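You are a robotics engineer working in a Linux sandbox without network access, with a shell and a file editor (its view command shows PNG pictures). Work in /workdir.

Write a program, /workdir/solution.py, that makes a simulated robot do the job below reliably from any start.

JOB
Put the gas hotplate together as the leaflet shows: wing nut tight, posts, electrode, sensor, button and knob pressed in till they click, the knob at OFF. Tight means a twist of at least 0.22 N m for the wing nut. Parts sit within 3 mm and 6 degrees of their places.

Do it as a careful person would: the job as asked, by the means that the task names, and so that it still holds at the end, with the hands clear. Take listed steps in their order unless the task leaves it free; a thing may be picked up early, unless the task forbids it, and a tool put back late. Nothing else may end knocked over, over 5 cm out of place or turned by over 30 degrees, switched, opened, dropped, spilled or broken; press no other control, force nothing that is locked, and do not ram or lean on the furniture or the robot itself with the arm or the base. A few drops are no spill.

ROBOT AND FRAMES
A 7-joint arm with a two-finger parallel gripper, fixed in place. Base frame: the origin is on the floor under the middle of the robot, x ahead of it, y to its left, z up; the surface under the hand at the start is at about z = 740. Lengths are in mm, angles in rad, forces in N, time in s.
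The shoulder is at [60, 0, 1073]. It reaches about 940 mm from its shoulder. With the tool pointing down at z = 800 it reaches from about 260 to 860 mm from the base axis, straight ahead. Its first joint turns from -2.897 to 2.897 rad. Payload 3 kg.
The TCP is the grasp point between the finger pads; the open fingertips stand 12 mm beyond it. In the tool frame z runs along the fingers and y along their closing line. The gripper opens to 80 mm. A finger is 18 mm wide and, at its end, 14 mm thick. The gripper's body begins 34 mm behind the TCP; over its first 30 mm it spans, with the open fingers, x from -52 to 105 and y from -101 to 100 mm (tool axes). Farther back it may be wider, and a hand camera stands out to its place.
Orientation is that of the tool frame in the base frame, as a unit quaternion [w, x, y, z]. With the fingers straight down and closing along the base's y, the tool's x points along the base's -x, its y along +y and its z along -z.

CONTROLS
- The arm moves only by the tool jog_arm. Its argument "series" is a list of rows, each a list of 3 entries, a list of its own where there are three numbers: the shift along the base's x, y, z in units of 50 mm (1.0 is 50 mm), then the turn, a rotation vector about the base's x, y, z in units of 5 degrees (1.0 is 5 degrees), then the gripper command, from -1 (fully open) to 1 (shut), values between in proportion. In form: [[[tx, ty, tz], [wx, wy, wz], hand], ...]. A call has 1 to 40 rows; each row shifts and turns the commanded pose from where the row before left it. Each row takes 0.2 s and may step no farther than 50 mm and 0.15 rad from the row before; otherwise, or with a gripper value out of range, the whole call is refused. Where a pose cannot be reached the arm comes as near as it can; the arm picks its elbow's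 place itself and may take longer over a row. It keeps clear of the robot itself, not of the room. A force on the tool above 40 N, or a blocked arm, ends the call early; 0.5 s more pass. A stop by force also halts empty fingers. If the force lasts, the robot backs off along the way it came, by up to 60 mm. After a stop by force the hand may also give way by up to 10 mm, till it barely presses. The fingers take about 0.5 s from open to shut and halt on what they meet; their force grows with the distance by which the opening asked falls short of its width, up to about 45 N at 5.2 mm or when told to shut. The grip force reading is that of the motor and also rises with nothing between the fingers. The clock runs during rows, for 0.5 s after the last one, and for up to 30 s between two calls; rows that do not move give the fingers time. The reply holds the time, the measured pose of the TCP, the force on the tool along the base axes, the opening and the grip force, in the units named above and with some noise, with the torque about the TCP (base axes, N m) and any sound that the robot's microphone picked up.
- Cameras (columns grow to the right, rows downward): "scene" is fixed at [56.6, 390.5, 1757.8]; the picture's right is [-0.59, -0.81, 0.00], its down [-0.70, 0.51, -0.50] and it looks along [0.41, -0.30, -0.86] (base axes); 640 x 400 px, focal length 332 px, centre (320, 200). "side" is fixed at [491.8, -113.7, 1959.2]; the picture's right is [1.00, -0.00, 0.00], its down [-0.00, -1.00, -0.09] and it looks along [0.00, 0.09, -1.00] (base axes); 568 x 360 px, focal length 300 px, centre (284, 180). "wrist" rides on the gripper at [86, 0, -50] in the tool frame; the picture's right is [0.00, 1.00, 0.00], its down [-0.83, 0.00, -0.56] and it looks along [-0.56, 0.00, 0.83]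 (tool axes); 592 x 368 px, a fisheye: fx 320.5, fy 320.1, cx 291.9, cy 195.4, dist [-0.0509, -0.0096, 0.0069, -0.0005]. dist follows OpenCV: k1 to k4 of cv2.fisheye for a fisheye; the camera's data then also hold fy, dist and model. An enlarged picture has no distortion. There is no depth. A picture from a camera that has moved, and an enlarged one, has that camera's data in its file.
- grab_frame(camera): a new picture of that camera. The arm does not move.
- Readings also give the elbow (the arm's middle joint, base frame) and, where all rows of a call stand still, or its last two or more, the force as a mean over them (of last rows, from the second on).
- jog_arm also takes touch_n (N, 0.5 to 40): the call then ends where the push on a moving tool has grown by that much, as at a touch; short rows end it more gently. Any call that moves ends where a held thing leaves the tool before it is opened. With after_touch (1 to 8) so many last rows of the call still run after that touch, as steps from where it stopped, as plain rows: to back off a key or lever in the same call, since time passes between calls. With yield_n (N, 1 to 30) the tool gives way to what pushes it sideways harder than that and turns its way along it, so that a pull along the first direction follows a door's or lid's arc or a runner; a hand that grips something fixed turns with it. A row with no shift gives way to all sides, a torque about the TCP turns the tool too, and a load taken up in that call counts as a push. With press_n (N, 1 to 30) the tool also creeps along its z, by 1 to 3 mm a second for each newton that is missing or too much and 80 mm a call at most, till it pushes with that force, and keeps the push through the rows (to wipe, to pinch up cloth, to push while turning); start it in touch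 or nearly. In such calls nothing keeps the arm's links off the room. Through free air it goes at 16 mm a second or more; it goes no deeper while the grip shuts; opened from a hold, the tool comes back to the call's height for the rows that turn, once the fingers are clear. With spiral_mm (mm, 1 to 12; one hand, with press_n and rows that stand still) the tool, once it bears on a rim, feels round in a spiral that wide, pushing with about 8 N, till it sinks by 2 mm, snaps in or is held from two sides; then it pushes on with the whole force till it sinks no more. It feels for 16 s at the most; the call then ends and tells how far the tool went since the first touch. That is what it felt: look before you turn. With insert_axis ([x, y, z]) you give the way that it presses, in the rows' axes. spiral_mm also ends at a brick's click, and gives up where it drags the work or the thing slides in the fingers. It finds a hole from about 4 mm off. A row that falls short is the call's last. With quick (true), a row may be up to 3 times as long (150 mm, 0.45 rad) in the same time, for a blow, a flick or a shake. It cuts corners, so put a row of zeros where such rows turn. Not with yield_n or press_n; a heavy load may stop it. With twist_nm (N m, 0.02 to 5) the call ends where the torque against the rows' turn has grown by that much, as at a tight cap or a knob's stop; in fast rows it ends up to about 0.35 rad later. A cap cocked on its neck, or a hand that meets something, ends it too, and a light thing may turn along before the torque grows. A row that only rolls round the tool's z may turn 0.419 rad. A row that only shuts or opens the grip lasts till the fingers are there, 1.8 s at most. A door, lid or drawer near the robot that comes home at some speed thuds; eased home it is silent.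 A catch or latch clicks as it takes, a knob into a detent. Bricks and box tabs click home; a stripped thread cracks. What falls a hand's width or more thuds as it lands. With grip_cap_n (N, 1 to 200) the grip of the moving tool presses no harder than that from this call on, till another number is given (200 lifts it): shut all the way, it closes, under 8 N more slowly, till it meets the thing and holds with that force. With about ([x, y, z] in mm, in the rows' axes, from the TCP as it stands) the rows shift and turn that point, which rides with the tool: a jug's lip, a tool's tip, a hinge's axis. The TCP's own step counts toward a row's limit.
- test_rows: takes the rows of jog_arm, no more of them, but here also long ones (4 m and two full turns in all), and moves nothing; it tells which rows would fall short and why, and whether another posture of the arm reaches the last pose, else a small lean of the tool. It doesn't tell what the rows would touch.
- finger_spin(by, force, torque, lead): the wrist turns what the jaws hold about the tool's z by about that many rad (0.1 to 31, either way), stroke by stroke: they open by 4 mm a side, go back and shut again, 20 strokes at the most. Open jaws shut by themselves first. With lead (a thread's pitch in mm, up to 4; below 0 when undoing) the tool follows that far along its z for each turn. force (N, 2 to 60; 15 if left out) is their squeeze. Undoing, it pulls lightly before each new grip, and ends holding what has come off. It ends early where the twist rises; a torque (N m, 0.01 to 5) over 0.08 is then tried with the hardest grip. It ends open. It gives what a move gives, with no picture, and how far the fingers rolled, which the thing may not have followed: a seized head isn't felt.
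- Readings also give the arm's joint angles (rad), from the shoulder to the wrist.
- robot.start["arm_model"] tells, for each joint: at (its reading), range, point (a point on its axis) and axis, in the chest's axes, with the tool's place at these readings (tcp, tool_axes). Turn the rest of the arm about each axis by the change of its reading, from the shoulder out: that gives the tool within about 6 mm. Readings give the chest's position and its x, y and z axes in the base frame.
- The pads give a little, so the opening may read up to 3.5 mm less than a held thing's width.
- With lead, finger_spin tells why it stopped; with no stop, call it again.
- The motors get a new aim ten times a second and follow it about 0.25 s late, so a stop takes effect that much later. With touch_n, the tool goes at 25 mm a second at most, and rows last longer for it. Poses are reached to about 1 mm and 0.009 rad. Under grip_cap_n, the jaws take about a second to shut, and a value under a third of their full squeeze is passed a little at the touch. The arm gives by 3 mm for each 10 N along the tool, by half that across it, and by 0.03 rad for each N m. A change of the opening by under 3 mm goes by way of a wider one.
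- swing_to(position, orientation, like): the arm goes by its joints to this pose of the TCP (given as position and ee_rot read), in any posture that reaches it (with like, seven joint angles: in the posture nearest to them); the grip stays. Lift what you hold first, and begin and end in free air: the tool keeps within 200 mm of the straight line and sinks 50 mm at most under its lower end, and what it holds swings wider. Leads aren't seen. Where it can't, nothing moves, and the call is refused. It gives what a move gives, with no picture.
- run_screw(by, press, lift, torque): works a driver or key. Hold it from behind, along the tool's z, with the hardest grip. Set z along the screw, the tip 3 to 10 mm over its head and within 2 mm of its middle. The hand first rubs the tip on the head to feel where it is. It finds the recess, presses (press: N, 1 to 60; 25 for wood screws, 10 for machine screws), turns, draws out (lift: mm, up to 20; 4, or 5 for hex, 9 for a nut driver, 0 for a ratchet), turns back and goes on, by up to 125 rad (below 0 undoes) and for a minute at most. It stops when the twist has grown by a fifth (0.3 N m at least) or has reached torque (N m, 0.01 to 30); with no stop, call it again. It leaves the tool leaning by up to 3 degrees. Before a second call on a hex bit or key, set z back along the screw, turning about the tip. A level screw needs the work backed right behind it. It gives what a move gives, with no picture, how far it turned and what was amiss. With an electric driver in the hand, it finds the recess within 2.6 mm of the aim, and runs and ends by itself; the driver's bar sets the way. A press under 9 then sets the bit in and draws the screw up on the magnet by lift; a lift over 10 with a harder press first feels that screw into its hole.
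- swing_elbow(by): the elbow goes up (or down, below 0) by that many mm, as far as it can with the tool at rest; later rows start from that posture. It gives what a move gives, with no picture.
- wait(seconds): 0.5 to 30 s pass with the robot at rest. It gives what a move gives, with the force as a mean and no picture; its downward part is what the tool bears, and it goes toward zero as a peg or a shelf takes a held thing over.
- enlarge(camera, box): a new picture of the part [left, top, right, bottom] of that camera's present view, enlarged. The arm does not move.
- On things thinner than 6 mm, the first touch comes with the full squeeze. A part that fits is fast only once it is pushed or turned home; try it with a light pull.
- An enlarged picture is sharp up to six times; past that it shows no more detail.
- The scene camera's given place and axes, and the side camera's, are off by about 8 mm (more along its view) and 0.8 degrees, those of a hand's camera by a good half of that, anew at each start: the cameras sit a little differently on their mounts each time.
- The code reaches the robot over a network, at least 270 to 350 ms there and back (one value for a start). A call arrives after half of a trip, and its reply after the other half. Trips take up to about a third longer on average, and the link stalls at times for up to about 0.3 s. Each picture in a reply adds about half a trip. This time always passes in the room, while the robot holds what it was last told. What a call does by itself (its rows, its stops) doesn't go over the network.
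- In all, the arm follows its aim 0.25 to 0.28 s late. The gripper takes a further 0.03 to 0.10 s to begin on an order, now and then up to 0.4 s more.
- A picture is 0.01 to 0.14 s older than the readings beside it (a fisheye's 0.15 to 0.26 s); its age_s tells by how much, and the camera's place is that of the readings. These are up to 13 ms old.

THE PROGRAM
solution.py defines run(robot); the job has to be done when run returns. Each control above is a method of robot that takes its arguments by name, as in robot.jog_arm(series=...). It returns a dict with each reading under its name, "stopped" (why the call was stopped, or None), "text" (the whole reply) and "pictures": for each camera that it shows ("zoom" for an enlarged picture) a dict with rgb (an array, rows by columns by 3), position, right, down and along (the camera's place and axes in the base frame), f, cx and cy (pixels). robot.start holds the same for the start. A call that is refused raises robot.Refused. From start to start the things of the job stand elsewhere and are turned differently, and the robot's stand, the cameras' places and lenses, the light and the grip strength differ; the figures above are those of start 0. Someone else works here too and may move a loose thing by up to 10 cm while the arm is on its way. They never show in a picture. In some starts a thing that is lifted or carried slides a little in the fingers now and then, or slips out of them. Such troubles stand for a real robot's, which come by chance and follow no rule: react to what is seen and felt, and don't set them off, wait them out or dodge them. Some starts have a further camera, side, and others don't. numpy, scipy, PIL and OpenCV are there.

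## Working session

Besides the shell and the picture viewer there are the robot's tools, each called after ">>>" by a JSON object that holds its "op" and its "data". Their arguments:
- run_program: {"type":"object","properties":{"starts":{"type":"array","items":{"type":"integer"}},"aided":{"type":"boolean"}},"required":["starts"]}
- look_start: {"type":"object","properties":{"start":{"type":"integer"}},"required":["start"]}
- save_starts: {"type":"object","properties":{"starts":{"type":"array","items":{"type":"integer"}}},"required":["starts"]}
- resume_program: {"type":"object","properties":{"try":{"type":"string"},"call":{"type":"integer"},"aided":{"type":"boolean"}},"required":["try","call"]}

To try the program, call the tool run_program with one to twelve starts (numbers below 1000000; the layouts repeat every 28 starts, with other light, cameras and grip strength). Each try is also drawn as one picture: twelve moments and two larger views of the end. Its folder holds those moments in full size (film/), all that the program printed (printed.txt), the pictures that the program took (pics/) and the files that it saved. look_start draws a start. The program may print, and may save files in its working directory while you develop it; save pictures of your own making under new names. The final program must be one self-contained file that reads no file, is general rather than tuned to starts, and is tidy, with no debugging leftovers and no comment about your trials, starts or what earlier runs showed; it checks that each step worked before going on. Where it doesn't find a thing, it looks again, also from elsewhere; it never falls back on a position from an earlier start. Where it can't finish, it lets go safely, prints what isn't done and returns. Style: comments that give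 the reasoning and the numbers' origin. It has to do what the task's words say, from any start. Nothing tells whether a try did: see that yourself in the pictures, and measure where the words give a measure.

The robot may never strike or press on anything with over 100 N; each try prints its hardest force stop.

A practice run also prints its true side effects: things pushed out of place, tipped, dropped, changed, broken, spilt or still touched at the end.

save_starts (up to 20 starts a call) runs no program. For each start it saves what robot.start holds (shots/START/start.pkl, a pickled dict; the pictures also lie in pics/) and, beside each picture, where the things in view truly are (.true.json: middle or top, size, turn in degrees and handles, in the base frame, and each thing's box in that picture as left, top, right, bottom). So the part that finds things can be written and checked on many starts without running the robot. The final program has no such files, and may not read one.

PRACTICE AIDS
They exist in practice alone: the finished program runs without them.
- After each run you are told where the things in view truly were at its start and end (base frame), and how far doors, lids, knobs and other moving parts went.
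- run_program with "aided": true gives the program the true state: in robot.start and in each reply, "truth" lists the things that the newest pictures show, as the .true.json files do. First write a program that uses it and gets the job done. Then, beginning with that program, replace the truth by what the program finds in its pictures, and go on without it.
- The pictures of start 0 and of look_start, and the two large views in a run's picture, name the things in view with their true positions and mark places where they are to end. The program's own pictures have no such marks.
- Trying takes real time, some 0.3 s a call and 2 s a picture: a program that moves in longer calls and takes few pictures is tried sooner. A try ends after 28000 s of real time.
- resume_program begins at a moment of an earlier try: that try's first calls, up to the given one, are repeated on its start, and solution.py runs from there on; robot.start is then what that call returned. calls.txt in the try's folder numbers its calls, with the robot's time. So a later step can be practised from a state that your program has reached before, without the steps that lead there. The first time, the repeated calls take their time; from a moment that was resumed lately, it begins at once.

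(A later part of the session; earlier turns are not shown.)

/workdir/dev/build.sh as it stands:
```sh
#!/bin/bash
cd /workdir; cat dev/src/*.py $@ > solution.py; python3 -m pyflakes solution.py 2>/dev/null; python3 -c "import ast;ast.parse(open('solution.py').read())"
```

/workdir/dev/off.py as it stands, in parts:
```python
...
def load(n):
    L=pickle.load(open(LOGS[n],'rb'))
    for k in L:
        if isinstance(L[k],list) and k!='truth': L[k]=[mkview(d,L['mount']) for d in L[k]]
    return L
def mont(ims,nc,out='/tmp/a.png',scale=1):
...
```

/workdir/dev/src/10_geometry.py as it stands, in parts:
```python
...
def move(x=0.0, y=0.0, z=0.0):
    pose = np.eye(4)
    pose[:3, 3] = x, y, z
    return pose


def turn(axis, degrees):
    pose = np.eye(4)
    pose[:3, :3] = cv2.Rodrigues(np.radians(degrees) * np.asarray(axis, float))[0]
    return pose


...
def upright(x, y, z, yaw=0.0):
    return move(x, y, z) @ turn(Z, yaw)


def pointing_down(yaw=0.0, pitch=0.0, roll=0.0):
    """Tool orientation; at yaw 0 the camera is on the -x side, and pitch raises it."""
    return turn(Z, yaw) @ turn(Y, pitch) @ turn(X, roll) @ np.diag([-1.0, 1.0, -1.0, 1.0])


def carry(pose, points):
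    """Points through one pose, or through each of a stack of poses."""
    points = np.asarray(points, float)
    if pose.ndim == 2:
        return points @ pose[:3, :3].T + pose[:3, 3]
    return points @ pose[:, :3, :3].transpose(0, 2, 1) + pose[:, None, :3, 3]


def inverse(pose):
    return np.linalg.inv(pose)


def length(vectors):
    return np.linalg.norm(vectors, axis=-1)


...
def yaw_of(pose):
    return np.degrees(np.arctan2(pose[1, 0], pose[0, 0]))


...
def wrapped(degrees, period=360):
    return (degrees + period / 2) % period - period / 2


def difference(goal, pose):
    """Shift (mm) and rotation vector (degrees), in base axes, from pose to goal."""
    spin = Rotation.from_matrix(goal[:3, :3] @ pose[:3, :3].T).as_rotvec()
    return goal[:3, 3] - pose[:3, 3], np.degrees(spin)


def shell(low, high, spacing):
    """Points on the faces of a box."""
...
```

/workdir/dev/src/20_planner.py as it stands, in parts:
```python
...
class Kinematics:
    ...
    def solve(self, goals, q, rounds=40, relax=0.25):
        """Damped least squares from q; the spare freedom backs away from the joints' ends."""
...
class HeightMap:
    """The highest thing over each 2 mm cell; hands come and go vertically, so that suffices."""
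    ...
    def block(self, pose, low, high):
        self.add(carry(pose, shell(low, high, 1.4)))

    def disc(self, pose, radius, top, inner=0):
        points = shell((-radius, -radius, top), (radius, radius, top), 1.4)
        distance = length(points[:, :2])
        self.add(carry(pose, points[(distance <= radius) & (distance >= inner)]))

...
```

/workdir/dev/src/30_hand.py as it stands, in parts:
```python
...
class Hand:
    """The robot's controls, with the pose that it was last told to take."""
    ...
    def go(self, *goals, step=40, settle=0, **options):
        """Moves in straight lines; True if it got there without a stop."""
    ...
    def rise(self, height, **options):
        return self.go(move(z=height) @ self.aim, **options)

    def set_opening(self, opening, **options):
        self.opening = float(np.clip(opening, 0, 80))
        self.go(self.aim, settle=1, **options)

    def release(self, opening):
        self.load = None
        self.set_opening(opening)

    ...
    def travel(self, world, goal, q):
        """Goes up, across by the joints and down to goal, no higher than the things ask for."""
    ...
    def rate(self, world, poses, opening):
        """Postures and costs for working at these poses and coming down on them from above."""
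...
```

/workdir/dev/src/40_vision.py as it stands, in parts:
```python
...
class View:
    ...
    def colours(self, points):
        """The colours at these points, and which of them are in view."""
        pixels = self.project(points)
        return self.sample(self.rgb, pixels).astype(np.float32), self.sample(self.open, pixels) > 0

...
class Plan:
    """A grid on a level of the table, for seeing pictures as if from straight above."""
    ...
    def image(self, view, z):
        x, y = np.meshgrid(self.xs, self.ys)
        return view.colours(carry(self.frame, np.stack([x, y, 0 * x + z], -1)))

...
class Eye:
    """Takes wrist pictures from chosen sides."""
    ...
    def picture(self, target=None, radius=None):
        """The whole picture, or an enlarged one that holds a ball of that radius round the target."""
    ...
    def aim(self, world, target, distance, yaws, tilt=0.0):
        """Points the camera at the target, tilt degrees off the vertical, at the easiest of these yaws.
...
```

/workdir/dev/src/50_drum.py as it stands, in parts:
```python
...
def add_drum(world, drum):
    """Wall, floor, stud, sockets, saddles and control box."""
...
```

```bash
cd /workdir; cat dev/src/40_vision.py dev/src/50_drum.py; cat dev/d1.py; cat dev/off.py
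```

```text
# ---------------------------------------------------------------- pictures and outline fitting

class View:
    """One wrist picture, with the camera's pose corrected for how it sits on its mount."""

    def __init__(self, picture, mount, hand):
        self.picture = picture
        self.rgb = np.ascontiguousarray(picture["rgb"])
        # The square root evens out contrast between dark and bright parts.
        self.tone = cv2.GaussianBlur(16 * np.sqrt(self.rgb.astype(np.float32) + 8), (0, 0), 0.7)
        u, _, vt = np.linalg.svd(np.array([picture["right"], picture["down"], picture["along"]]).T)
        self.nominal = move(*picture["position"])
        self.nominal[:3, :3] = u @ vt
        self.pose = self.nominal @ mount
        self.tool = hand.pose
        self.open = np.zeros(self.rgb.shape[:2], np.uint8)
        self.open[3:-3, 3:-3] = 1
        for finger in np.split(finger_points(hand.width - 2) * [1.15, 1.03, 1], 2):
            self.hide(carry(hand.pose, finger))

    def hide(self, points):
        """Marks what these points enclose in the picture as not to be trusted."""
        hull = cv2.convexHull(np.rint(np.clip(self.project(points), -3000, 3000)).astype(np.int32))
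        cv2.fillConvexPoly(self.open, hull, 0)

    def project(self, points):
        x, y, z = np.moveaxis((points - self.pose[:3, 3]) @ self.pose[:3, :3], -1, 0)
        lens = self.picture
        if "dist" in lens:
            radius = np.hypot(x, y) + 1e-9
            angle = np.minimum(np.arctan2(radius, z), 1.5)
            scale = angle * np.polyval([*lens["dist"][::-1], 1], angle ** 2) / radius
        else:
            scale = 1 / np.maximum(z, 1e-3)
        return np.stack([lens["cx"] - 0.5 + lens["f"] * scale * x,
                         lens["cy"] - 0.5 + lens.get("fy", lens["f"]) * scale * y], -1)

    def sample(self, image, pixels):
        flat = np.clip(pixels, -9, 2000).astype(np.float32).reshape(-1, pixels.shape[-2], 2)
        found = cv2.remap(image, flat, None, cv2.INTER_LINEAR, borderMode=cv2.BORDER_REPLICATE)
        return found.reshape(pixels.shape[:-1] + image.shape[2:])

    def colours(self, points):
        """The colours at these points, and which of them are in view."""
        pixels = self.project(points)
        return self.sample(self.rgb, pixels).astype(np.float32), self.sample(self.open, pixels) > 0

    def edges(self, points, tangents, reach):
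        """Edges across an outline: its pixels and normals, and each edge's offset and weight."""
        pixels = self.project(points)
        along = unit(self.project(points + 0.3 * tangents) - pixels)
        normals = along[:, ::-1] * [-1, 1]
        steps = np.arange(-reach - 1, reach + 1.01, 0.5)
        across = pixels[:, None] + steps[:, None] * normals[:, None]
        profile = sum(self.sample(self.tone, across + k * along[:, None]) for k in (-1.2, 0, 1.2)) / 3
        slope = length(profile[:, 2:] - profile[:, :-2])
        before, here, after = slope[:, :-2], slope[:, 1:-1], slope[:, 2:]
        peak = (here > before) & (here >= after)
        offsets = steps[2:-2] + peak * 0.25 * (before - after) / np.minimum(before - 2 * here + after, -1e-6)
        # Slopes under 12 levels a pixel are mostly grain of the wood or of the picture.
        weights = peak * here ** 2 / (here ** 2 + 12 ** 2) * np.sqrt(here / 30)
        seen = self.sample(self.open, pixels) > 0
        return pixels[seen], normals[seen], offsets[seen], weights[seen], seen


def circle(x, y, z, radius, count=24, first=0.0, last=360.0):
    """An outline: rows of a point and its tangent."""
    angles = np.radians(first + (np.arange(count) + 0.5) / count * (last - first))
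    cos, sin, zero = np.cos(angles), np.sin(angles), 0 * angles
    return np.stack([x + radius * cos, y + radius * sin, z + zero, -sin, cos, zero], 1)


def segment(start, end, count=8):
    start, end = np.asarray(start, float), np.asarray(end, float)
    share = (np.arange(count)[:, None] + 0.5) / count
    return np.hstack([start + share * (end - start), np.tile(unit(end - start), (count, 1))])


def polygon(corners, count=8):
    return np.vstack([segment(a, b, count) for a, b in zip(corners, np.roll(corners, -1, 0))])


def rectangle(x0, x1, y0, y1, z, count=8):
    return polygon([(x0, y0, z), (x1, y0, z), (x1, y1, z), (x0, y1, z)], count)


def flanks(eye, x, y, low, high, radius, count=6):
    """The two silhouette lines of an upright cylinder as seen from the eye."""
    bearing = np.arctan2(eye[1] - y, eye[0] - x)
    half = np.arccos(min(radius / np.hypot(eye[0] - x, eye[1] - y), 1))
    sides = [(x + radius * np.cos(bearing + a), y + radius * np.sin(bearing + a)) for a in (-half, half)]
    return np.vstack([segment((*side, low), (*side, high), count) for side in sides])


def arc(eye, x, y, z, radius, near, count=10):
    """The part of a cylinder's rim that is on its silhouette: the near or the far side."""
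    bearing = np.degrees(np.arctan2(eye[1] - y, eye[0] - x))
    half = np.degrees(np.arccos(min(radius / np.hypot(eye[0] - x, eye[1] - y), 1)))
    span = (bearing - half, bearing + half) if near else (bearing + half, bearing + 360 - half)
    return circle(x, y, z, radius, count, *span)


def box_edges(eye, low, high, rounding, creases=False, spacing=6.0):
    """The silhouette of a box with rounded edges; with creases, also the edges between lit faces."""
    centre, core = np.add(low, high) / 2, np.subtract(high, low) / 2 - rounding
    axes, lines = np.eye(3), []
    for k in range(3):
        i, j = (k + 1) % 3, (k + 2) % 3
        for a, b in ((1, 1), (1, -1), (-1, 1), (-1, -1)):
            first, second = a * axes[i], b * axes[j]
            middle = centre + first * core[i] + second * core[j]
            u, v = (eye - middle) @ first, (eye - middle) @ second
            if u * v < 0 or (creases and u > 0):
                middle = middle + rounding * unit(abs(v) * first + abs(u) * second if u * v < 0 else first + second)
                count = int(np.clip(2 * core[k] / spacing, 4, 30))
                lines.append(segment(middle - core[k] * axes[k], middle + core[k] * axes[k], count))
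    return np.vstack(lines)


def behind_box(eye, points, low, high):
    """Which points does a box hide from the eye?"""
    with np.errstate(divide="ignore", invalid="ignore"):
        hits = (np.array([low, high])[:, None] - points) / (eye - points)
    return np.maximum(hits.min(0).max(1), 0) < np.minimum(hits.max(0).min(1), 1)


FLAT = (30, 30, 0.01, 0.01, 0.01, 20)  # how far a thing lying on a known level may differ from the guess
FINE = (6, 4, 2.5, 1.5, 1, 0.7)


def fit(views, outline, pose, slack=FLAT, sigmas=FINE, mount=None):
    """Moves a pose until its outline lies on edges in all views.

    outline(eye) gives the edges that can be seen from there, in the thing's own frame.
    Each point is drawn to the edges within about sigma pixels, with sigma shrinking.
    Returns the pose and the share of the outline that found an edge; with a mount
    given, that is adjusted as well and returned third.
    """
    spread = np.r_[slack, (8, 8, 8, 1, 1, 1)][:6 if mount is None else 12]
    total, support = np.zeros(len(spread)), 0.0
    for sigma in sigmas:
        rows = []
        for view in views:
            model = outline(carry(inverse(pose), view.pose[:3, 3]))
            points = carry(pose, model[:, :3])
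            pixels, normals, offsets, weights, seen = view.edges(
                points, model[:, 3:] @ pose[:3, :3].T, np.ceil(2.5 * sigma + 1))
            points = points[seen]
            pull = np.stack([((view.project(points + 0.1 * axis) - pixels) * normals).sum(1) * 10
                             for axis in (X, Y, Z)], 1)
            frames = [(pose, 1)] + ([] if mount is None else [(view.pose, -1)])
            jac = [sign * part @ frame[:3, :3] for frame, sign in frames
                   for part in (pull, np.radians(np.cross(points - frame[:3, 3], pull)))]
            rows.append((np.hstack(jac), offsets, weights))
        jac, offsets, weights = (np.concatenate(part) for part in zip(*rows))
        if len(jac) < 8:
            support = 0.0
            break
        change = np.zeros(len(spread))
        for _ in range(6):
            near = weights * np.exp(-0.5 * ((offsets - (jac @ change)[:, None]) / sigma) ** 2)
            mass = near.sum(1)
            target, trust = (near * offsets).sum(1) / (mass + 1e-9), mass / (mass + 0.15)
            normal = (jac.T * trust) @ jac / sigma ** 2 + np.diag(spread ** -2.0)
            change = np.linalg.solve(normal, (jac.T * trust) @ target / sigma ** 2 - total / spread ** 2)
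        total, support, pose = total + change, trust.mean(), pose @ twist(change)
        if mount is not None:
            mount = mount @ twist(change[6:])
            for view in views:
                view.pose = view.nominal @ mount
    return (pose, support) if mount is None else (pose, support, mount)


class Plan:
    """A grid on a level of the table, for seeing pictures as if from straight above."""

    def __init__(self, frame, xs, ys, cell):
        self.frame, self.cell = frame, cell
        self.xs, self.ys = np.arange(*xs, cell), np.arange(*ys, cell)

    def image(self, view, z):
        x, y = np.meshgrid(self.xs, self.ys)
        return view.colours(carry(self.frame, np.stack([x, y, 0 * x + z], -1)))

    def field(self, views, z):
        """Edges as complex numbers of twice their direction, averaged over the views that see them."""
        total, count = 0, 0
        for view in views:
            colours, seen = self.image(view, z)
            tone = cv2.GaussianBlur(16 * np.sqrt(colours + 8), (0, 0), 0.8)
            slope = cv2.Sobel(tone, -1, 1, 0, scale=1 / 8) + 1j * cv2.Sobel(tone, -1, 0, 1, scale=1 / 8)
            square = (slope ** 2).sum(2)
            seen = ndimage.binary_erosion(seen, iterations=3)
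            total, count = total + seen * square / (np.abs(square) + 7 ** 2), count + seen
        return total / np.maximum(count, 1)

    def match(self, field, outline, yaw=0.0):
        """How well an outline lies on edges of its own direction, for each place of its origin."""
        spin = turn(Z, yaw)
        points, tangents = carry(spin, outline[:, :3]), carry(spin, outline[:, 3:])
        index = np.rint(points[:, :2] / self.cell).astype(int)
        half = np.abs(index).max(0)
        kernel = np.zeros(2 * half[::-1] + 1, np.complex64)
        np.add.at(kernel, tuple((index + half).T[::-1]), -(tangents[:, 0] + 1j * tangents[:, 1]) ** 2)
        return sum(cv2.filter2D(part(field).astype(np.float32), -1, part(kernel).copy(),
                                borderType=cv2.BORDER_CONSTANT) for part in (np.real, np.imag)) / len(points)

    def peaks(self, score, count, apart):
        """The best local maxima: rows, columns and their x and y in the frame."""
        top = score >= ndimage.maximum_filter(score, int(apart / self.cell))
        rows, columns = np.nonzero(top & (score > 0))
        order = np.argsort(-score[rows, columns])[:count]
        return [(r, c, self.xs[c], self.ys[r]) for r, c in zip(rows[order], columns[order])]


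# The wrist camera in the tool frame, from the task's figures.
CAMERA = move(86, 0, -50) @ turn(Y, -34.15) @ turn(Z, 90)


class Eye:
    """Takes wrist pictures from chosen sides."""

    def __init__(self, hand):
        self.hand = hand
        self.mount = np.eye(4)

    def picture(self, target=None, radius=None):
        """The whole picture, or an enlarged one that holds a ball of that radius round the target."""
        robot = self.hand.robot
        if target is None:
            return View(robot.grab_frame(camera="wrist")["pictures"]["wrist"], self.mount, self.hand)
        lens = robot.start["pictures"]["wrist"]
        x, y, z = carry(inverse(self.hand.pose @ CAMERA @ self.mount), target)
        scale = lens["f"] * np.arctan2(np.hypot(x, y), z) / (np.hypot(x, y) + 1e-9)
        height, width = lens["rgb"].shape[:2]
        half = int(np.clip(lens["f"] * np.arctan2(radius, length(np.array([x, y, z]))), 50, height // 2 - 1))
        u = int(np.clip(lens["cx"] + scale * x, half, width - half))
        v = int(np.clip(lens["cy"] + scale * y, half, height - half))
        reply = robot.enlarge(camera="wrist", box=[u - half, v - half, u + half, v + half])
        return View(reply["pictures"]["zoom"], self.mount, self.hand)

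    def aim(self, world, target, distance, yaws, tilt=0.0):
        """Points the camera at the target, tilt degrees off the vertical, at the easiest of these yaws.

        The picture's rows then run along the yaw's y axis, and a tilt puts the camera on its -x side.
        Returns the yaw taken.
        """
        for reach, lean in ((distance, tilt), (distance, tilt + 15), (distance + 60, tilt + 15),
                            (distance + 120, tilt + 28)):
            back = move(*(-CAMERA[:3, 3] - reach * CAMERA[:3, 2]))
            poses = np.array([move(*target) @ pointing_down(yaw, 34.15 - lean) @ back for yaw in yaws])
            q, cost = self.hand.kin.postures(poses)
            cost += 0.4 * length(q - self.hand.q) + 0.15 * np.arange(len(yaws))
            for k in np.argsort(cost):
                if cost[k] < 6 and self.hand.path_is_free(world, q[k], q[k]):
                    self.hand.travel(world, poses[k], q[k])
                    return yaws[k]
        raise Trouble("the camera cannot be brought there")


# ---------------------------------------------------------------- the drum
# Sizes of all parts were measured in close-ups. The drum's frame stands on the table under
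# its stud, with x pointing away from the control box; heights count from the table.

def polar(radius, bearing):
    return radius * np.cos(np.radians(bearing)), radius * np.sin(np.radians(bearing))


WHITE_SOCKET, COPPER_SOCKET = polar(72, 180), polar(72, -60)
POST_SOCKETS = [polar(118, bearing) for bearing in (0, -120, 120)]
ARM_BEARINGS = (30, -30, 90, -90, 150, -150)
SPARK_STEM, VALVE_SHAFT = (-172.5, -34.0), (-172.5, 25.0)
RIM = circle(0, 0, 77, 133.5, 72)
PANEL = rectangle(-211.5, -142.2, -61.5, 61.5, 59.2, 12)


def drum_outline(eye):
    """Rim, control panel and the mouths of those sockets that the wall does not hide."""
    parts = [circle(*WHITE_SOCKET, 40.4, 9, 16), circle(*WHITE_SOCKET, 39.9, 3.5, 10),
             circle(*COPPER_SOCKET, 40.4, 9, 16), circle(*COPPER_SOCKET, 39.9, 2.5, 10)]
    for socket in POST_SOCKETS:
        parts += [circle(*socket, 34, 11, 16), circle(*socket, 33.5, 4.1, 10)]
    inside = np.vstack(parts + [PANEL])
    at_rim = inside[:, :3] + (eye - inside[:, :3]) * (77 - inside[:, 2:3]) / (eye[2] - inside[:, 2:3])
    visible = (length(at_rim[:, :2]) < 133) == (length(inside[:, :2]) < 133)
    return np.vstack([inside[visible], RIM[::2]])


def spot_drum(view):
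    """The drum in a wide picture: a rim-sized ring with a white panel beside it; or None."""
    plan = Plan(move(z=TABLE), (100, 1100), (-850, 850), 2.5)
    score = ndimage.gaussian_filter(plan.match(plan.field([view], 77), circle(0, 0, 0, 133.5, 200)), 0.8)
    panel = shell((-203, -53, 59), (-150, 53, 59), 12)
    found = []
    for _, _, x, y in plan.peaks(score, 5, 40):
        poses = np.array([upright(x, y, TABLE, yaw) for yaw in range(0, 360, 2)])
        colours, seen = view.colours(carry(poses, panel))
        whiteness = ndimage.gaussian_filter1d((np.sqrt(colours.min(2)) * seen).mean(1), 1.5, mode="wrap")
        found.append(fit([view], drum_outline, poses[whiteness.argmax()], sigmas=(3, 2, 1.5, 1, 0.7)))
    pose, support = max(found, key=lambda f: f[1], default=(None, 0))
    return pose if support > 0.4 else None


def add_drum(world, drum):
    """Wall, floor, stud, sockets, saddles and control box."""
    world.disc(drum, 136, 78, inner=132)
    world.disc(drum, 133, 23)
    world.disc(drum, 5, 88)
    for socket in (WHITE_SOCKET, COPPER_SOCKET, *POST_SOCKETS):
        world.disc(drum @ move(*socket), 11, 42 if np.hypot(*socket) < 100 else 36)
    for bearing in ARM_BEARINGS:
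        world.block(drum @ turn(Z, bearing), (94, -13, 40), (108, 13, 66))
    world.block(drum, (-212, -62, 50), (-130, 62, 60))
    world.block(drum, (-172, -86, 30), (-158, -60, 45))  # the gas nipple
    for stem in (SPARK_STEM, VALVE_SHAFT):
        world.disc(drum @ move(*stem), 5, 73)


def run(robot):
    import pickle
    np.set_printoptions(precision=2,suppress=True,linewidth=200)
    hand=Hand(robot); eye=Eye(hand); world=HeightMap(); world.heights[:]=1000
    log={}
    def keep(k,v):
        log.setdefault(k,[]).append(dict(picture={a:b for a,b in v.picture.items()},pose=hand.pose,width=hand.width)); return v
    eye.aim(world,(560,0,TABLE),640,[0]); v=keep('high',eye.picture())
    drum=spot_drum(v); print('drum',drum[:3,3],yaw_of(drum))
    def mk():
        w=HeightMap(); add_drum(w,drum); w.block(drum,(230,-20,0),(400,520,265)); w.block(drum,(-140,-430,0),(130,-320,90)); return w
    world=mk(); y0=yaw_of(drum); views=[]
    for yaw,tilt,dist in ((0,0,330),(-90,25,260),(0,35,250),(90,25,260),(180,0,250)):
        c=carry(drum,(-35,0,45)); eye.aim(world,c,dist,[y0+yaw],tilt); views.append(keep('cal',eye.picture(c,190)))
    drum,s,eye.mount=fit(views,drum_outline,drum,(20,20,0.3,.01,.01,5),(12,9,6,4,2.5,1.5,1,1,.7),eye.mount)
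    print('cal',drum[:3,3],yaw_of(drum),s,eye.mount[:3,3],difference(eye.mount,np.eye(4))[1]); log['drum']=drum; log['mount']=eye.mount
    world=mk()
    for x,y in ((170,-60),(130,-220),(130,-400),(-10,-310),(-170,-400),(-170,-220),(-200,-20),(-170,230),(-170,480),(60,480),(60,230)):
        try:
            eye.aim(world,carry(drum,(x,y,0)),360,[y0]); keep('survey',eye.picture())
        except Trouble as e: print(x,y,e)
    T={}
    def truth():
        for c in ('scene','wrist'):
            for t in robot.grab_frame(camera=c)['truth']: T[t['name'],tuple(t['centre'])]=t
    eye.aim(world,carry(drum,(0,-100,0)),640,[y0]); truth(); keep('high',eye.picture())
    eye.aim(world,carry(drum,(-100,350,0)),500,[y0]); truth(); keep('high',eye.picture())
    log['truth']=list(T.values())
    for i,t in enumerate(sorted(T.values(),key=lambda t:carry(inverse(drum),t['centre'])[1])):
        n=t['name']
        if any(k in n for k in('drum','post','sensor')): continue
        c=np.array(t['centre']); r=75 if 'arm' in n else 230 if 'crepe' in n else 130 if 'electrode' in n else 50
        for ys,tilt in (([t['yaw']+90,t['yaw']-90],25),(None,-22)) if 'arm' in n else (([y0],0),([y0+60,y0-60],30)):
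            try:
                yy=eye.aim(world,c,400 if 'crepe' in n else 260 if 'electrode' in n else 190,ys or [yy],tilt); keep(('close',n,tuple(c)),eye.picture(c,r))
            except Trouble as e: print(n,c,e)
    pickle.dump(log,open('log.pkl','wb'))
import glob,pickle,time,types,sys
from PIL import Image
exec(''.join(open(f).read() for f in sorted(glob.glob('/workdir/dev/src/*.py'))))
np.set_printoptions(precision=1,suppress=True,linewidth=200)
LOGS={int(f.split('start')[1].split('/')[0]):f for f in glob.glob('/workdir/runs/0[12][09]_start*/log.pkl')}
def mkview(d,mount): return View(d['picture'],mount,types.SimpleNamespace(pose=d['pose'],width=d['width']))
def load(n):
    L=pickle.load(open(LOGS[n],'rb'))
    for k in L:
        if isinstance(L[k],list) and k!='truth': L[k]=[mkview(d,L['mount']) for d in L[k]]
    return L
def mont(ims,nc,out='/tmp/a.png',scale=1):
    ims=[np.clip(i,0,255).astype(np.uint8) for i in ims]
    if scale!=1: ims=[cv2.resize(i,None,fx=scale,fy=scale,interpolation=cv2.INTER_AREA) for i in ims]
    h=max(i.shape[0] for i in ims); w=max(i.shape[1] for i in ims)
    W=np.zeros((h*((len(ims)+nc-1)//nc),w*nc,3),np.uint8)
    for k,i in enumerate(ims):
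        if i.ndim==2: i=np.dstack([i]*3)
        W[k//nc*h:k//nc*h+i.shape[0],k%nc*w:k%nc*w+i.shape[1]]=i
    Image.fromarray(W).save(out)
def draw(v,outline,pose,im=None,col=(255,0,255)):
    im=v.rgb.copy() if im is None else im
    for u in v.project(carry(pose,outline(carry(inverse(pose),v.pose[:3,3]))[:,:3])):
        if np.abs(u).max()<5000: cv2.circle(im,(int(round(u[0]*16)),int(round(u[1]*16))),14,col,-1,cv2.LINE_AA,4)
    return im
def fit_shape(inst,make,par,slack=FLAT,sigmas=(4,3,2,1.5,1,1,.7,.7),free=None):
    """inst: list of [views,pose]; make(par)->outline"""
    par=dict(par); keys=free or list(par)
    for sg in sigmas:
        H=np.eye(len(keys))*.3; g=np.zeros(len(keys)); sup=[]
        for it in inst:
            it[1],s=fit(it[0],make(par),it[1],slack,(sg,sg)); sup.append(s)
            for v in it[0]:
                e=carry(inverse(it[1]),v.pose[:3,3]); m=make(par)(e); P=carry(it[1],m[:,:3])
                px,n,off,w,seen=v.edges(P,m[:,3:]@it[1][:3,:3].T,np.ceil(2.5*sg+1)); J=[]
                for k in keys:
                    m2=make({**par,k:par[k]+.01})(e)
                    J.append(((v.project(carry(it[1],m2[:,:3]))[seen]-px)*n).sum(1)*100 if len(m2)==len(m) else 0*n[:,0])
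                J=np.array(J).T; near=w*np.exp(-.5*(off/sg)**2); M=near.sum(1); t=(near*off).sum(1)/(M+1e-9); W=M/(M+.15)
                H+=(J.T*W)@J; g+=(J.T*W)@t
        for k,d in zip(keys,np.linalg.solve(H,g)): par[k]+=d
    print({k:round(float(x),2) for k,x in par.items()},np.round(sup,2).tolist()); return par
def close(L,name): return [(k,L[k],[t for t in L['truth'] if tuple(t['centre'])==k[2]][0]) for k in L if isinstance(k,tuple) and name in k[1]]
```

View /workdir/start0/pics/000_scene.png

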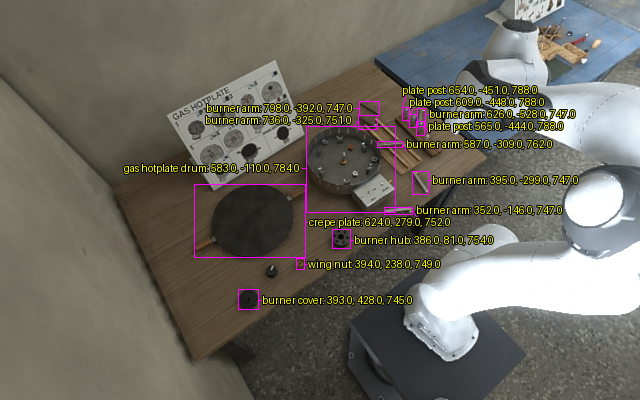

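```bash
cd /workdir; ls runs shots pics; cat > /tmp/t.py <<'E'
exec(open('/workdir/dev/off.py').read())
import json
for n in range(14):
    T={}
    for f in glob.glob(f'/workdir/shots/{n}/pics/*.true.json'):
        d=json.load(open(f))
        for t in (d if isinstance(d,list) else d.get('things',d)):
            T[t['name'],tuple(t['centre'])]=t
    if n==0:
        for t in T.values(): print(t)
    break
E
python3 /tmp/t.py; ls shots/0 shots/0/pics
```

```text
pics:

runs:
002_start0
003_start0
004_start0
005_start0
006_start0
007_start0
008_start0
009_start0
010_start0
011_start0
012_start0
013_start0
014_start0
015_start0
016_start0
017_start0
018_start0
019_start3
020_start0
020_start1
020_start10
020_start2
020_start5
020_start7
020_start9

shots:
0
1
10
11
12
13
2
3
4
5
6
7
8
9
{'name': 'gas hotplate drum', 'centre': [583.0, -110.0, 784.0], 'size': [270.0, 347.0, 88.0], 'yaw': -91.0, 'tilt': 0, 'foot_top_z': [740.0, 828.0], 'box': [306, 126, 395, 212]}
{'name': 'burner hub', 'centre': [386.0, 81.0, 754.0], 'size': [59.0, 59.0, 28.0], 'yaw': -75.0, 'tilt': 0, 'foot_top_z': [740.0, 768.0], 'box': [332, 229, 350, 248]}
{'name': 'burner arm', 'centre': [395.0, -299.0, 747.0], 'size': [98.0, 14.0, 23.0], 'yaw': 166.0, 'tilt': 90, 'foot_top_z': [740.0, 754.0], 'box': [412, 171, 428, 194]}
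{'name': 'burner arm', 'centre': [626.0, -528.0, 747.0], 'size': [98.0, 14.0, 23.0], 'yaw': 130.0, 'tilt': 90, 'foot_top_z': [740.0, 754.0], 'box': [417, 108, 425, 126]}
{'name': 'burner arm', 'centre': [798.0, -392.0, 747.0], 'size': [98.0, 14.0, 23.0], 'yaw': -167.0, 'tilt': 90, 'foot_top_z': [740.0, 754.0], 'box': [359, 101, 379, 115]}
{'name': 'burner arm', 'centre': [352.0, -146.0, 747.0], 'size': [98.0, 14.0, 23.0], 'yaw': 62.0, 'tilt': 90, 'foot_top_z': [740.0, 754.0], 'box': [384, 207, 412, 214]}
{'name': 'burner arm', 'centre': [587.0, -309.0, 762.0], 'size': [98.0, 14.0, 23.0], 'yaw': -119.0, 'tilt': 0, 'foot_top_z': [751.0, 774.0], 'box': [377, 141, 402, 147]}
{'name': 'burner arm', 'centre': [736.0, -325.0, 751.0], 'size': [98.0, 14.0, 23.0], 'yaw': 5.0, 'tilt': 12, 'foot_top_z': [730.0, 772.0], 'box': [358, 115, 377, 129]}
{'name': 'burner cover', 'centre': [393.0, 428.0, 745.0], 'size': [58.0, 58.0, 11.0], 'yaw': -42.0, 'tilt': 0, 'foot_top_z': [740.0, 751.0], 'box': [238, 289, 258, 309]}
{'name': 'crepe plate', 'centre': [624.0, 279.0, 752.0], 'size': [416.0, 280.0, 24.0], 'yaw': -93.0, 'tilt': 0, 'foot_top_z': [740.0, 764.0], 'box': [194, 184, 305, 257]}
{'name': 'wing nut', 'centre': [394.0, 238.0, 749.0], 'size': [40.0, 18.0, 19.0], 'yaw': -71.0, 'tilt': 0, 'foot_top_z': [740.0, 759.0], 'box': [296, 258, 304, 269]}
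{'name': 'plate post', 'centre': [565.0, -444.0, 788.0], 'size': [16.0, 16.0, 76.0], 'yaw': -94.0, 'tilt': 0, 'foot_top_z': [750.0, 826.0], 'box': [416, 121, 424, 135]}
{'name': 'plate post', 'centre': [609.0, -448.0, 788.0], 'size': [16.0, 16.0, 76.0], 'yaw': -94.0, 'tilt': 0, 'foot_top_z': [750.0, 826.0], 'box': [409, 114, 417, 127]}
{'name': 'plate post', 'centre': [654.0, -451.0, 788.0], 'size': [16.0, 16.0, 76.0], 'yaw': -94.0, 'tilt': 0, 'foot_top_z': [750.0, 826.0], 'box': [402, 107, 409, 120]}
{'name': 'spark electrode', 'centre': [520.0, -441.0, 776.0], 'size': [13.0, 13.0, 55.0], 'yaw': -94.0, 'tilt': 0, 'foot_top_z': [748.0, 803.0]}
{'name': 'flame sensor', 'centre': [475.0, -438.0, 776.0], 'size': [12.0, 12.0, 56.0], 'yaw': -94.0, 'tilt': 0, 'foot_top_z': [748.0, 804.0]}
shots/0:
pics
start.pkl

shots/0/pics:
000_scene.json
000_scene.png
000_scene.true.json
000_side.json
000_side.png
000_side.true.json
000_wrist.json
000_wrist.png
000_wrist.true.json
```

```bash
cd /workdir; cat > /tmp/t.py <<'E'
exec(open('/workdir/dev/off.py').read())
import json
for n in range(14):
    T={}
    for f in glob.glob(f'/workdir/shots/{n}/pics/*.true.json'):
        d=json.load(open(f))
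        for t in (d if isinstance(d,list) else d.get('things',d)):
            T[t['name'],tuple(t['centre'])]=t
    d=[t for t in T.values() if 'drum' in t['name']][0]
    D=upright(*d['centre'][:2],740,d['yaw']+90)@move(38.5)
    print(n,'drum',D[:2,3].round(),round(yaw_of(D)), 'sh',carry(inverse(D),(60,0,0))[:2].round())
    print('   ',' | '.join('%d,%d z%d y%d t%d r%d'%(*carry(inverse(D),t['centre'])[:2],t['centre'][2]-740,wrapped(t['yaw']-yaw_of(D)),t['tilt'],np.hypot(t['centre'][0]-60,t['centre'][1])) for t in T.values() if 'arm' in t['name']))
ims=[]
for n in (0,1,2,3,5,7,9,10):
    L=load(n); P=Plan(L['drum'],(-330,420),(-560,120),1.6)
    acc=0;ws=0
    for v in L['survey']:
        c,s=P.image(v,10); x,y=np.meshgrid(P.xs,P.ys); e=carry(inverse(L['drum']),v.pose[:3,3])
        w=s*np.exp(-np.hypot(x-e[0],y-e[1])/15); acc=acc+c*w[...,None]; ws=ws+w
    ims.append((acc/(ws[...,None]+1e-30)).transpose(1,0,2)[::-1,::-1])
mont(ims,4)
E
python3 /tmp/t.py
```

```text
0 drum [ 621. -111.] -1 sh [-563.  101.]
    -223,-192 z7 y167 t90 r449 | 11,-417 z7 y131 t90 r774 | 181,-278 z7 y-166 t90 r835 | -268,-40 z7 y63 t90 r326 | -31,-198 z22 y-118 t0 r610 | 118,-212 z11 y6 t12 r750
1 drum [ 512. -286.] -45 sh [-522. -117.]
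    -124,-210 z19 y80 t20 r408 | -42,-266 z22 y-51 t0 r502 | 178,-354 z7 y34 t90 r739 | 170,-192 z7 y123 t90 r697 | 46,-246 z22 y-91 t0 r582 | 90,-246 z22 y-91 t0 r625
2 drum [ 477. -392.] -45 sh [-572.  -18.]
    -205,-305 z7 y6 t90 r466 | 163,-247 z7 y-107 t90 r771 | -209,-173 z7 y-31 t90 r394 | -53,-266 z22 y-26 t6 r575 | -68,-186 z12 y153 t24 r531 | 105,-259 z22 y99 t0 r719
3 drum [616. -40.] 0 sh [-556.   40.]
    -213,-310 z7 y95 t90 r489 | -231,-198 z7 y93 t90 r402 | 169,-220 z7 y-163 t90 r770 | 180,37 z7 y-107 t90 r736 | -94,-428 z7 y-180 t90 r656 | 33,-210 z22 y105 t0 r639
4 drum [614. -90.] 0 sh [-554.   90.]
    -191,-334 z7 y32 t90 r558 | -81,-218 z22 y-89 t0 r564 | -52,-442 z7 y-88 t90 r731 | -194,-206 z7 y-140 t6 r466 | 180,-207 z7 y-65 t90 r792 | 110,-439 z7 y-83 t90 r849
5 drum [534. 406.] 45 sh [-623.   48.]
    -201,-253 z11 y-58 t180 r517 | -81,-228 z22 y-92 t0 r607 | -37,-230 z22 y-92 t0 r648 | 14,-202 z21 y-80 t13 r684 | 165,-284 z7 y-133 t90 r854 | 151,-195 z12 y6 t91 r811
6 drum [594.  -0.] -2 sh [-534.  -18.]
    200,-85 z7 y70 t90 r737 | -192,-243 z7 y11 t90 r409 | -71,-413 z7 y-170 t90 r608 | 205,-357 z7 y102 t90 r813 | 60,-255 z22 y-158 t0 r640 | 200,-203 z7 y174 t90 r757
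7 drum [569. 371.] 45 sh [-623.   98.]
    -189,-281 z7 y118 t90 r575 | -216,-196 z7 y-14 t90 r501 | -184,-370 z7 y10 t90 r641 | 172,-113 z7 y-133 t90 r822 | 85,-147 z7 y-16 t90 r749 | 20,-270 z22 y-14 t0 r741
8 drum [646.  -4.] 2 sh [-586.   24.]
    -231,-204 z7 y88 t90 r421 | -128,-410 z7 y83 t90 r630 | 2,-418 z7 y147 t90 r736 | -217,-333 z7 y-68 t90 r513 | 130,-256 z7 y-154 t90 r769 | -40,-242 z22 y82 t0 r606
9 drum [730.  -1.] 1 sh [-670.   13.]
    -103,-229 z15 y5 t90 r616 | 88,-423 z7 y-83 t90 r875 | -233,-280 z7 y42 t90 r526 | -256,2 z7 y67 t90 r414 | 57,-187 z11 y162 t1 r754 | 165,-273 z7 y-35 t90 r883
10 drum [ 442. -428.] -45 sh [-573.   33.]
    -186,-240 z7 y72 t90 r472 | -103,-134 z11 y2 t180 r498 | 32,-403 z7 y-8 t90 r745 | -91,-249 z22 y-62 t0 r558 | 147,-282 z11 y41 t180 r786 | 122,-187 z14 y1 t89 r729
11 drum [ 406. -463.] -45 sh [-572.   83.]
    -208,-198 z7 y73 t90 r459 | -191,-335 z7 y140 t90 r565 | 71,-448 z7 y-86 t90 r834 | -121,-220 z17 y30 t14 r543 | 187,-298 z7 y-71 t90 r850 | 172,-187 z7 y84 t90 r792
12 drum [632. 106.] 1 sh [-574.  -96.]
    8,-201 z22 y-84 t15 r592 | -215,-347 z7 y86 t90 r438 | 41,-417 z7 y151 t90 r694 | -72,-211 z22 y-21 t0 r515 | 169,-216 z7 y-83 t90 r753 | -59,-443 z7 y-119 t90 r621
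13 drum [599. -96.] 1 sh [-538.  106.]
    -95,-252 z22 y-60 t0 r568 | -207,-289 z7 y-123 t90 r514 | 166,-198 z7 y-46 t6 r766 | -177,-166 z11 y4 t1 r451 | 166,-340 z7 y-97 t90 r833 | 57,-413 z7 y-30 t90 r789
```

View /tmp/a.png

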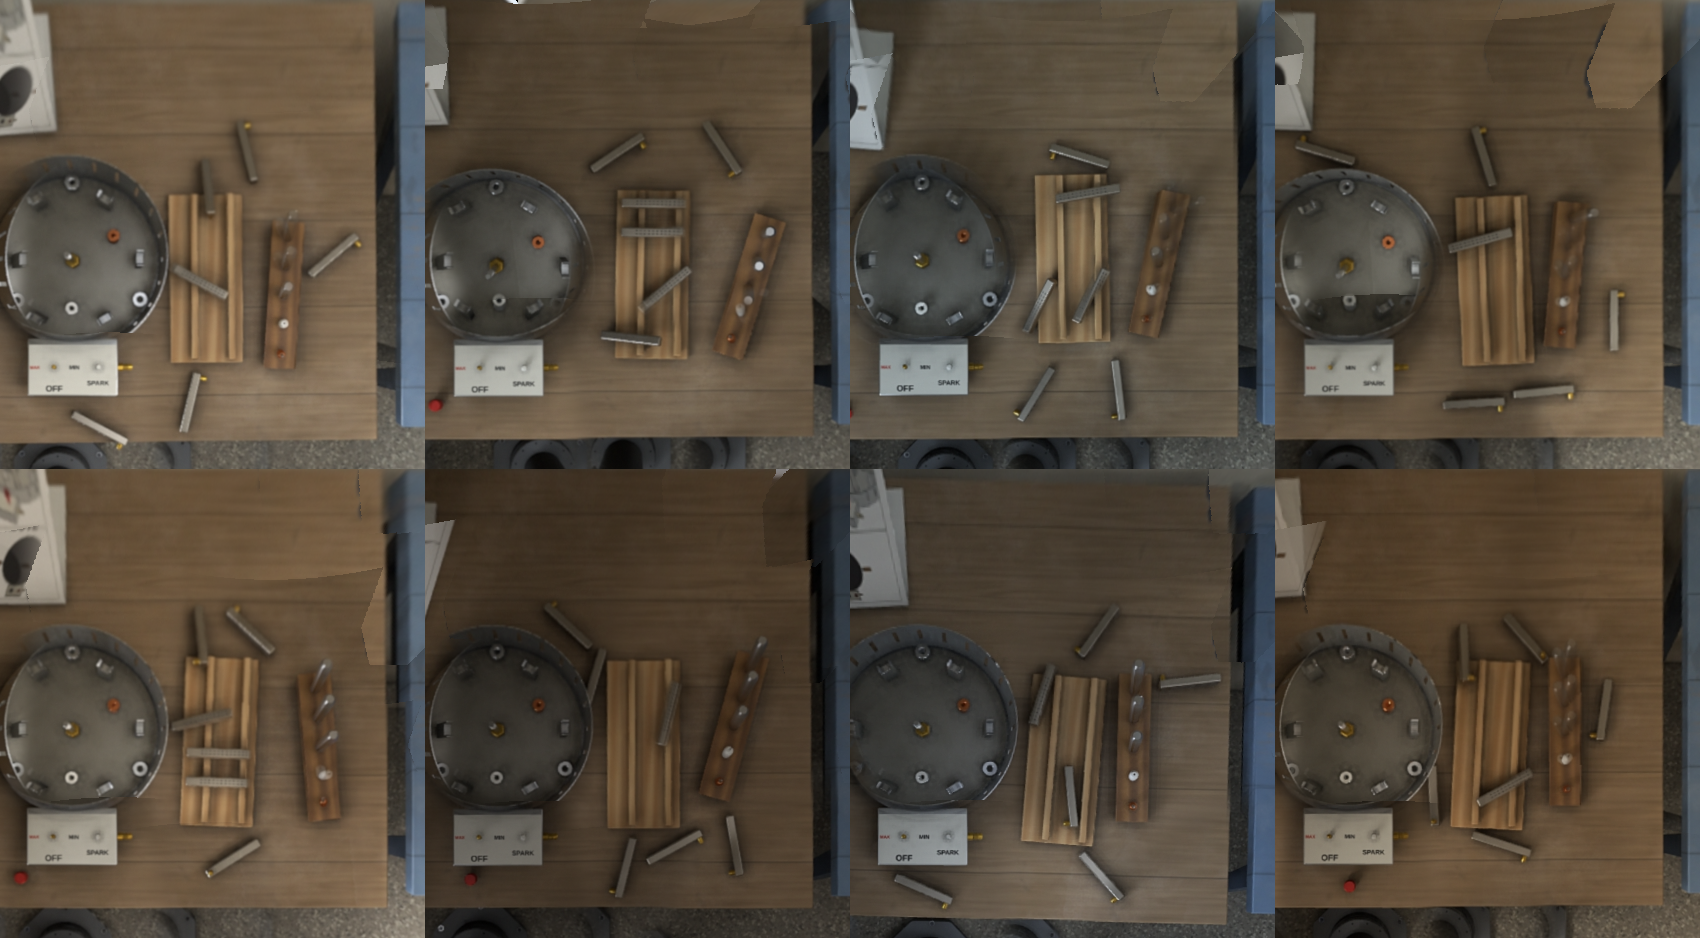

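```bash
cd /workdir; cat > dev/e8.py <<'E'

def run(robot):
    np.set_printoptions(precision=1,suppress=True,linewidth=200)
    hand=Hand(robot); eye=Eye(hand)
    print(hand.kin.low,hand.kin.high)
    def truth(name,near):
        T=[t for c in ('wrist','scene') for t in robot.grab_frame(camera=c)['truth'] if name in t['name']]
        return min(T,key=lambda t:length(np.array(t['centre'][:2])-near[:2]))
    drum=upright(621.7,-110.2,740,-.54); plate=upright(624,279,754)
    world=HeightMap(); add_drum(world,drum); world.block(drum,(200,10,0),(400,520,265)); world.block(drum,(-140,-430,0),(130,-320,90))
    world.block(drum,(-140,-290,0),(140,-160,36)); world.disc(plate,140,0); world.block(plate,(-12,-208,0),(12,-150,10)); world.block(plate,(-12,150,0),(12,208,10))
    world.block(drum,(-300,720,0),(420,760,900)); world.block(drum,(-280,150,0),(-170,600,28))
    def grips(roll,leans,places):
        half=6 if roll%180==0 else 7
        return [(turn(X,roll)@move(s,0,-half+2+12*np.cos(np.radians(p))+9*abs(np.sin(np.radians(p))))@pointing_down(f,p),(s,f,p)) for s in places for f in(0,180) for p in leans]
    for start,spot,lean in (((352,-146),(-20,0),45),((395,-299),(40,60),15)):
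        t=truth('arm',np.array(start)); print(t)
        eye.aim(world,np.array(t['centre']),200,[0,30,-30]); t=truth('arm',np.array(t['centre'])); print(t)
        v=eye.picture(np.array(t['centre']),70); best=None
        for sgn in (90,-90):
            P=upright(*t['centre'],t['yaw'])@turn(X,sgn)@move(z=5.5); c=v.colours(carry(P,shell((-44,-2,-16),(-41,2,-9),1)))[0].mean(0)
            sc=(c[0]-c[2])/c.sum()
            if best is None or sc>best[0]: best=sc,P,sgn
        _,P,sgn=best
        G=grips(-sgn,[lean],[-20,30]); q,c=hand.rate(world,np.array([P@g for g,_ in G]),34); opts=[]
        for (g,tag),q1,c1 in zip(G,q,c):
            if not np.isfinite(c1): continue
            for end in (90,-90):
                S=np.array([plate@upright(*spot,49,y)@turn(Y,end) for y in range(0,360,15)])
                if (S[0]@g)[2,2]>0.01: continue
                q2,c2=hand.rate(world,S@g,44)
                G2=grips(0,[-20,20],[-15*np.sign(end)])
                for g2,tag2 in G2:
                    if (S[0]@g2)[2,2]>0.01: continue
                    q3,c3=hand.rate(world,S@g2,34); k=(c2+c3).argmin()
                    opts.append((c1+c2[k]+c3[k],tag,end,k*15,tag2,g,q1,S[k],q2[k],g2,q3[k]))
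        opts.sort(key=lambda o:o[0])
        for o in opts[:4]: print(o[:5])
        _,_,_,_,_,g,q1,S,q2,g2,q3=opts[0]
        def over(T,q,h):
            hand.travel(world,move(z=h)@T,hand.kin.solve((move(z=h)@T)[None],q[None],10,0)[0][0])
        hand.set_opening(34); over(P@g,q1,60); eye.picture(); print(truth('arm',P[:3,3]))
        print('down',hand.go(P@g,step=10,touch_n=6),difference(P@g,hand.pose)); hand.set_opening(0); print('w',hand.width,hand.force)
        hand.rise(40); hand.load=carry(inverse(g),shell((-49,-7,-17),(49,7,6),8)); hand.held_width=hand.width
        over(S@g,q2,30); eye.picture(); print(truth('arm',S[:3,3]),S[:3,3],difference(move(z=30)@S@g,hand.pose))
        hand.go(move(z=5)@S@g,step=10); print('touch',hand.go(move(z=-4)@S@g,step=1.5,touch_n=1.5),difference(S@g,hand.pose),hand.force)
        hand.release(46); hand.rise(70,step=15); print('stood',truth('arm',S[:3,3])); eye.picture()
        w2=HeightMap(); w2.heights[:]=world.heights; w2.block(S,(-49,-7,-6),(49,7,6)); world=w2
        hand.set_opening(34); over(S@g2,q3,60); eye.picture()
        print('down',hand.go(S@g2,step=10,touch_n=6),difference(S@g2,hand.pose)); hand.set_opening(0); print('w',hand.width,hand.force)
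        hand.rise(40); hand.load=carry(inverse(g2),shell((-49,-7,-17),(49,7,6),8)); hand.held_width=hand.width; eye.picture()
        Ls=np.array([plate@upright(0,-70 if lean==45 else 70,11.5,y)@turn(Y,6.6) for y in range(0,360,30)]); q4,c4=hand.rate(world,move(z=2)@Ls@g2,30); k=c4.argmin(); print(c4)
        over(Ls[k]@g2,q4[k],30); eye.picture(); print(truth('arm',Ls[k][:3,3]))
        print('touch',hand.go(move(z=-4)@Ls[k]@g2,step=3,touch_n=1.5),difference(Ls[k]@g2,hand.pose),hand.force)
        hand.release(34); hand.rise(70,step=15); print('laid',truth('arm',Ls[k][:3,3]))
E
dev/build.sh dev/e8.py
```

```text
(no output)
```

>>> {"op": "run_program", "data": {"starts": [0], "aided": true}}

```text
start 0: the program crashed; ended at 26 s after 16 calls; force stops 0; side effects: gas arm4 is still touched; picture: runs/021_start0/film.png
truly, at the start (base frame, mm): gas hotplate drum middle [583.0, -110.0, 784.0], turned -91.0 degrees; burner hub middle [386.0, 81.0, 754.0], turned -75.0 degrees; burner arm middle [395.0, -299.0, 747.0], turned 166.0 degrees; burner arm middle [626.0, -528.0, 747.0], turned 130.0 degrees; burner arm middle [798.0, -392.0, 747.0], turned -167.0 degrees; burner arm middle [352.0, -146.0, 747.0], turned 62.0 degrees; burner arm middle [587.0, -309.0, 762.0], turned -119.0 degrees; burner arm middle [736.0, -325.0, 751.0], turned 5.0 degrees; burner cover middle [393.0, 428.0, 745.0], turned -42.0 degrees; crepe plate middle [624.0, 279.0, 752.0], turned -93.0 degrees; wing nut middle [394.0, 238.0, 749.0], turned -71.0 degrees; plate post middle [565.0, -444.0, 788.0], turned -94.0 degrees; plate post middle [609.0, -448.0, 788.0], turned -94.0 degrees; plate post middle [654.0, -451.0, 788.0], turned -94.0 degrees; spark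 electrode middle [520.0, -441.0, 776.0], turned -94.0 degrees; flame sensor middle [475.0, -438.0, 776.0], turned -94.0 degrees
truly, at the end (base frame, mm): gas hotplate drum middle [583.0, -110.0, 784.0], turned -91.0 degrees; burner hub middle [386.0, 81.0, 754.0], turned -75.0 degrees; burner arm middle [395.0, -299.0, 747.0], turned 166.0 degrees; burner arm middle [626.0, -528.0, 747.0], turned 130.0 degrees; burner arm middle [798.0, -392.0, 747.0], turned -167.0 degrees; burner arm middle [352.0, -149.0, 937.0], turned 62.0 degrees; burner arm middle [587.0, -309.0, 762.0], turned -119.0 degrees; burner arm middle [736.0, -325.0, 751.0], turned 5.0 degrees; burner cover middle [393.0, 428.0, 745.0], turned -42.0 degrees; crepe plate middle [624.0, 279.0, 752.0], turned -93.0 degrees; wing nut middle [394.0, 238.0, 749.0], turned -71.0 degrees; plate post middle [565.0, -444.0, 788.0], turned -94.0 degrees; plate post middle [609.0, -448.0, 788.0], turned -94.0 degrees; plate post middle [654.0, -451.0, 788.0], turned -94.0 degrees; spark electrode middle [520.0, -441.0, 776.0], turned -94.0 degrees; gas knob middle [425.0, 326.0, 751.0], turned 32.0 degrees
[-2.9 -1.7 -2.9  0.1 -2.9 -0.6 -3.6] [2.9 1.7 2.9 3.  2.9 3.1 2.1]
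{'name': 'burner arm', 'centre': [352.0, -146.0, 747.0], 'size': [98.0, 14.0, 23.0], 'yaw': 62.0, 'tilt': 90, 'foot_top_z': [740.0, 754.0]}
{'name': 'burner arm', 'centre': [352.0, -146.0, 747.0], 'size': [98.0, 14.0, 23.0], 'yaw': 62.0, 'tilt': 90, 'foot_top_z': [740.0, 754.0]}
(np.float64(1.3954487126976682), (-20, 180, 45), 90, np.int64(150), (np.int64(-15), 0, -20))
(np.float64(inf), (-20, 180, 45), 90, np.int64(0), (np.int64(-15), 180, 20))
{'name': 'burner arm', 'centre': [352.0, -146.0, 747.0], 'size': [98.0, 14.0, 23.0], 'yaw': 62.0, 'tilt': 90, 'foot_top_z': [740.0, 754.0]}
down True (array([ 0.6, -1.1,  0.6]), array([-0.2,  0.2, -0.2]))
w 12.1 [ 0.3 -0.2 -0. ]
Traceback (most recent call last):
  File "solution.py", line 320, in swing
    reply = self.note(self.robot.swing_to(position=goal[:3, 3].tolist(), orientation=[w, x, y, z],
                      ~~~~~~~~~~~~~~~~~~~^^^^^^^^^^^^^^^^^^^^^^^^^^^^^^^^^^^^^^^^^^^^^^^^^^^^^^^^^
Refused: it found no way there; nothing moved

During handling of the above exception, another exception occurred:

Traceback (most recent call last):
  File "solution.py", line 727, in run
    over(S@g,q2,30); eye.picture(); print(truth('arm',S[:3,3]),S[:3,3],difference(move(z=30)@S@g,hand.pose))
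    ~~~~^^^^^^^^^^^
  File "solution.py", line 723, in over
    hand.travel(world,move(z=h)@T,hand.kin.solve((move(z=h)@T)[None],q[None],10,0)[0][0])
    ~~~~~~~~~~~^^^^^^^^^^^^^^^^^^^^^^^^^^^^^^^^^^^^^^^^^^^^^^^^^^^^^^^^^^^^^^^^^^^^^^^^^^
  File "solution.py", line 346, in travel
    self.swing(move(z=over) @ goal, end)
    ~~~~~~~~~~^^^^^^^^^^^^^^^^^^^^^^^^^^
  File "solution.py", line 323, in swing
    raise Trouble(f"the arm cannot swing there ({refusal})")
<run_path>.Trouble: the arm cannot swing there (it found no way there; nothing moved)
```

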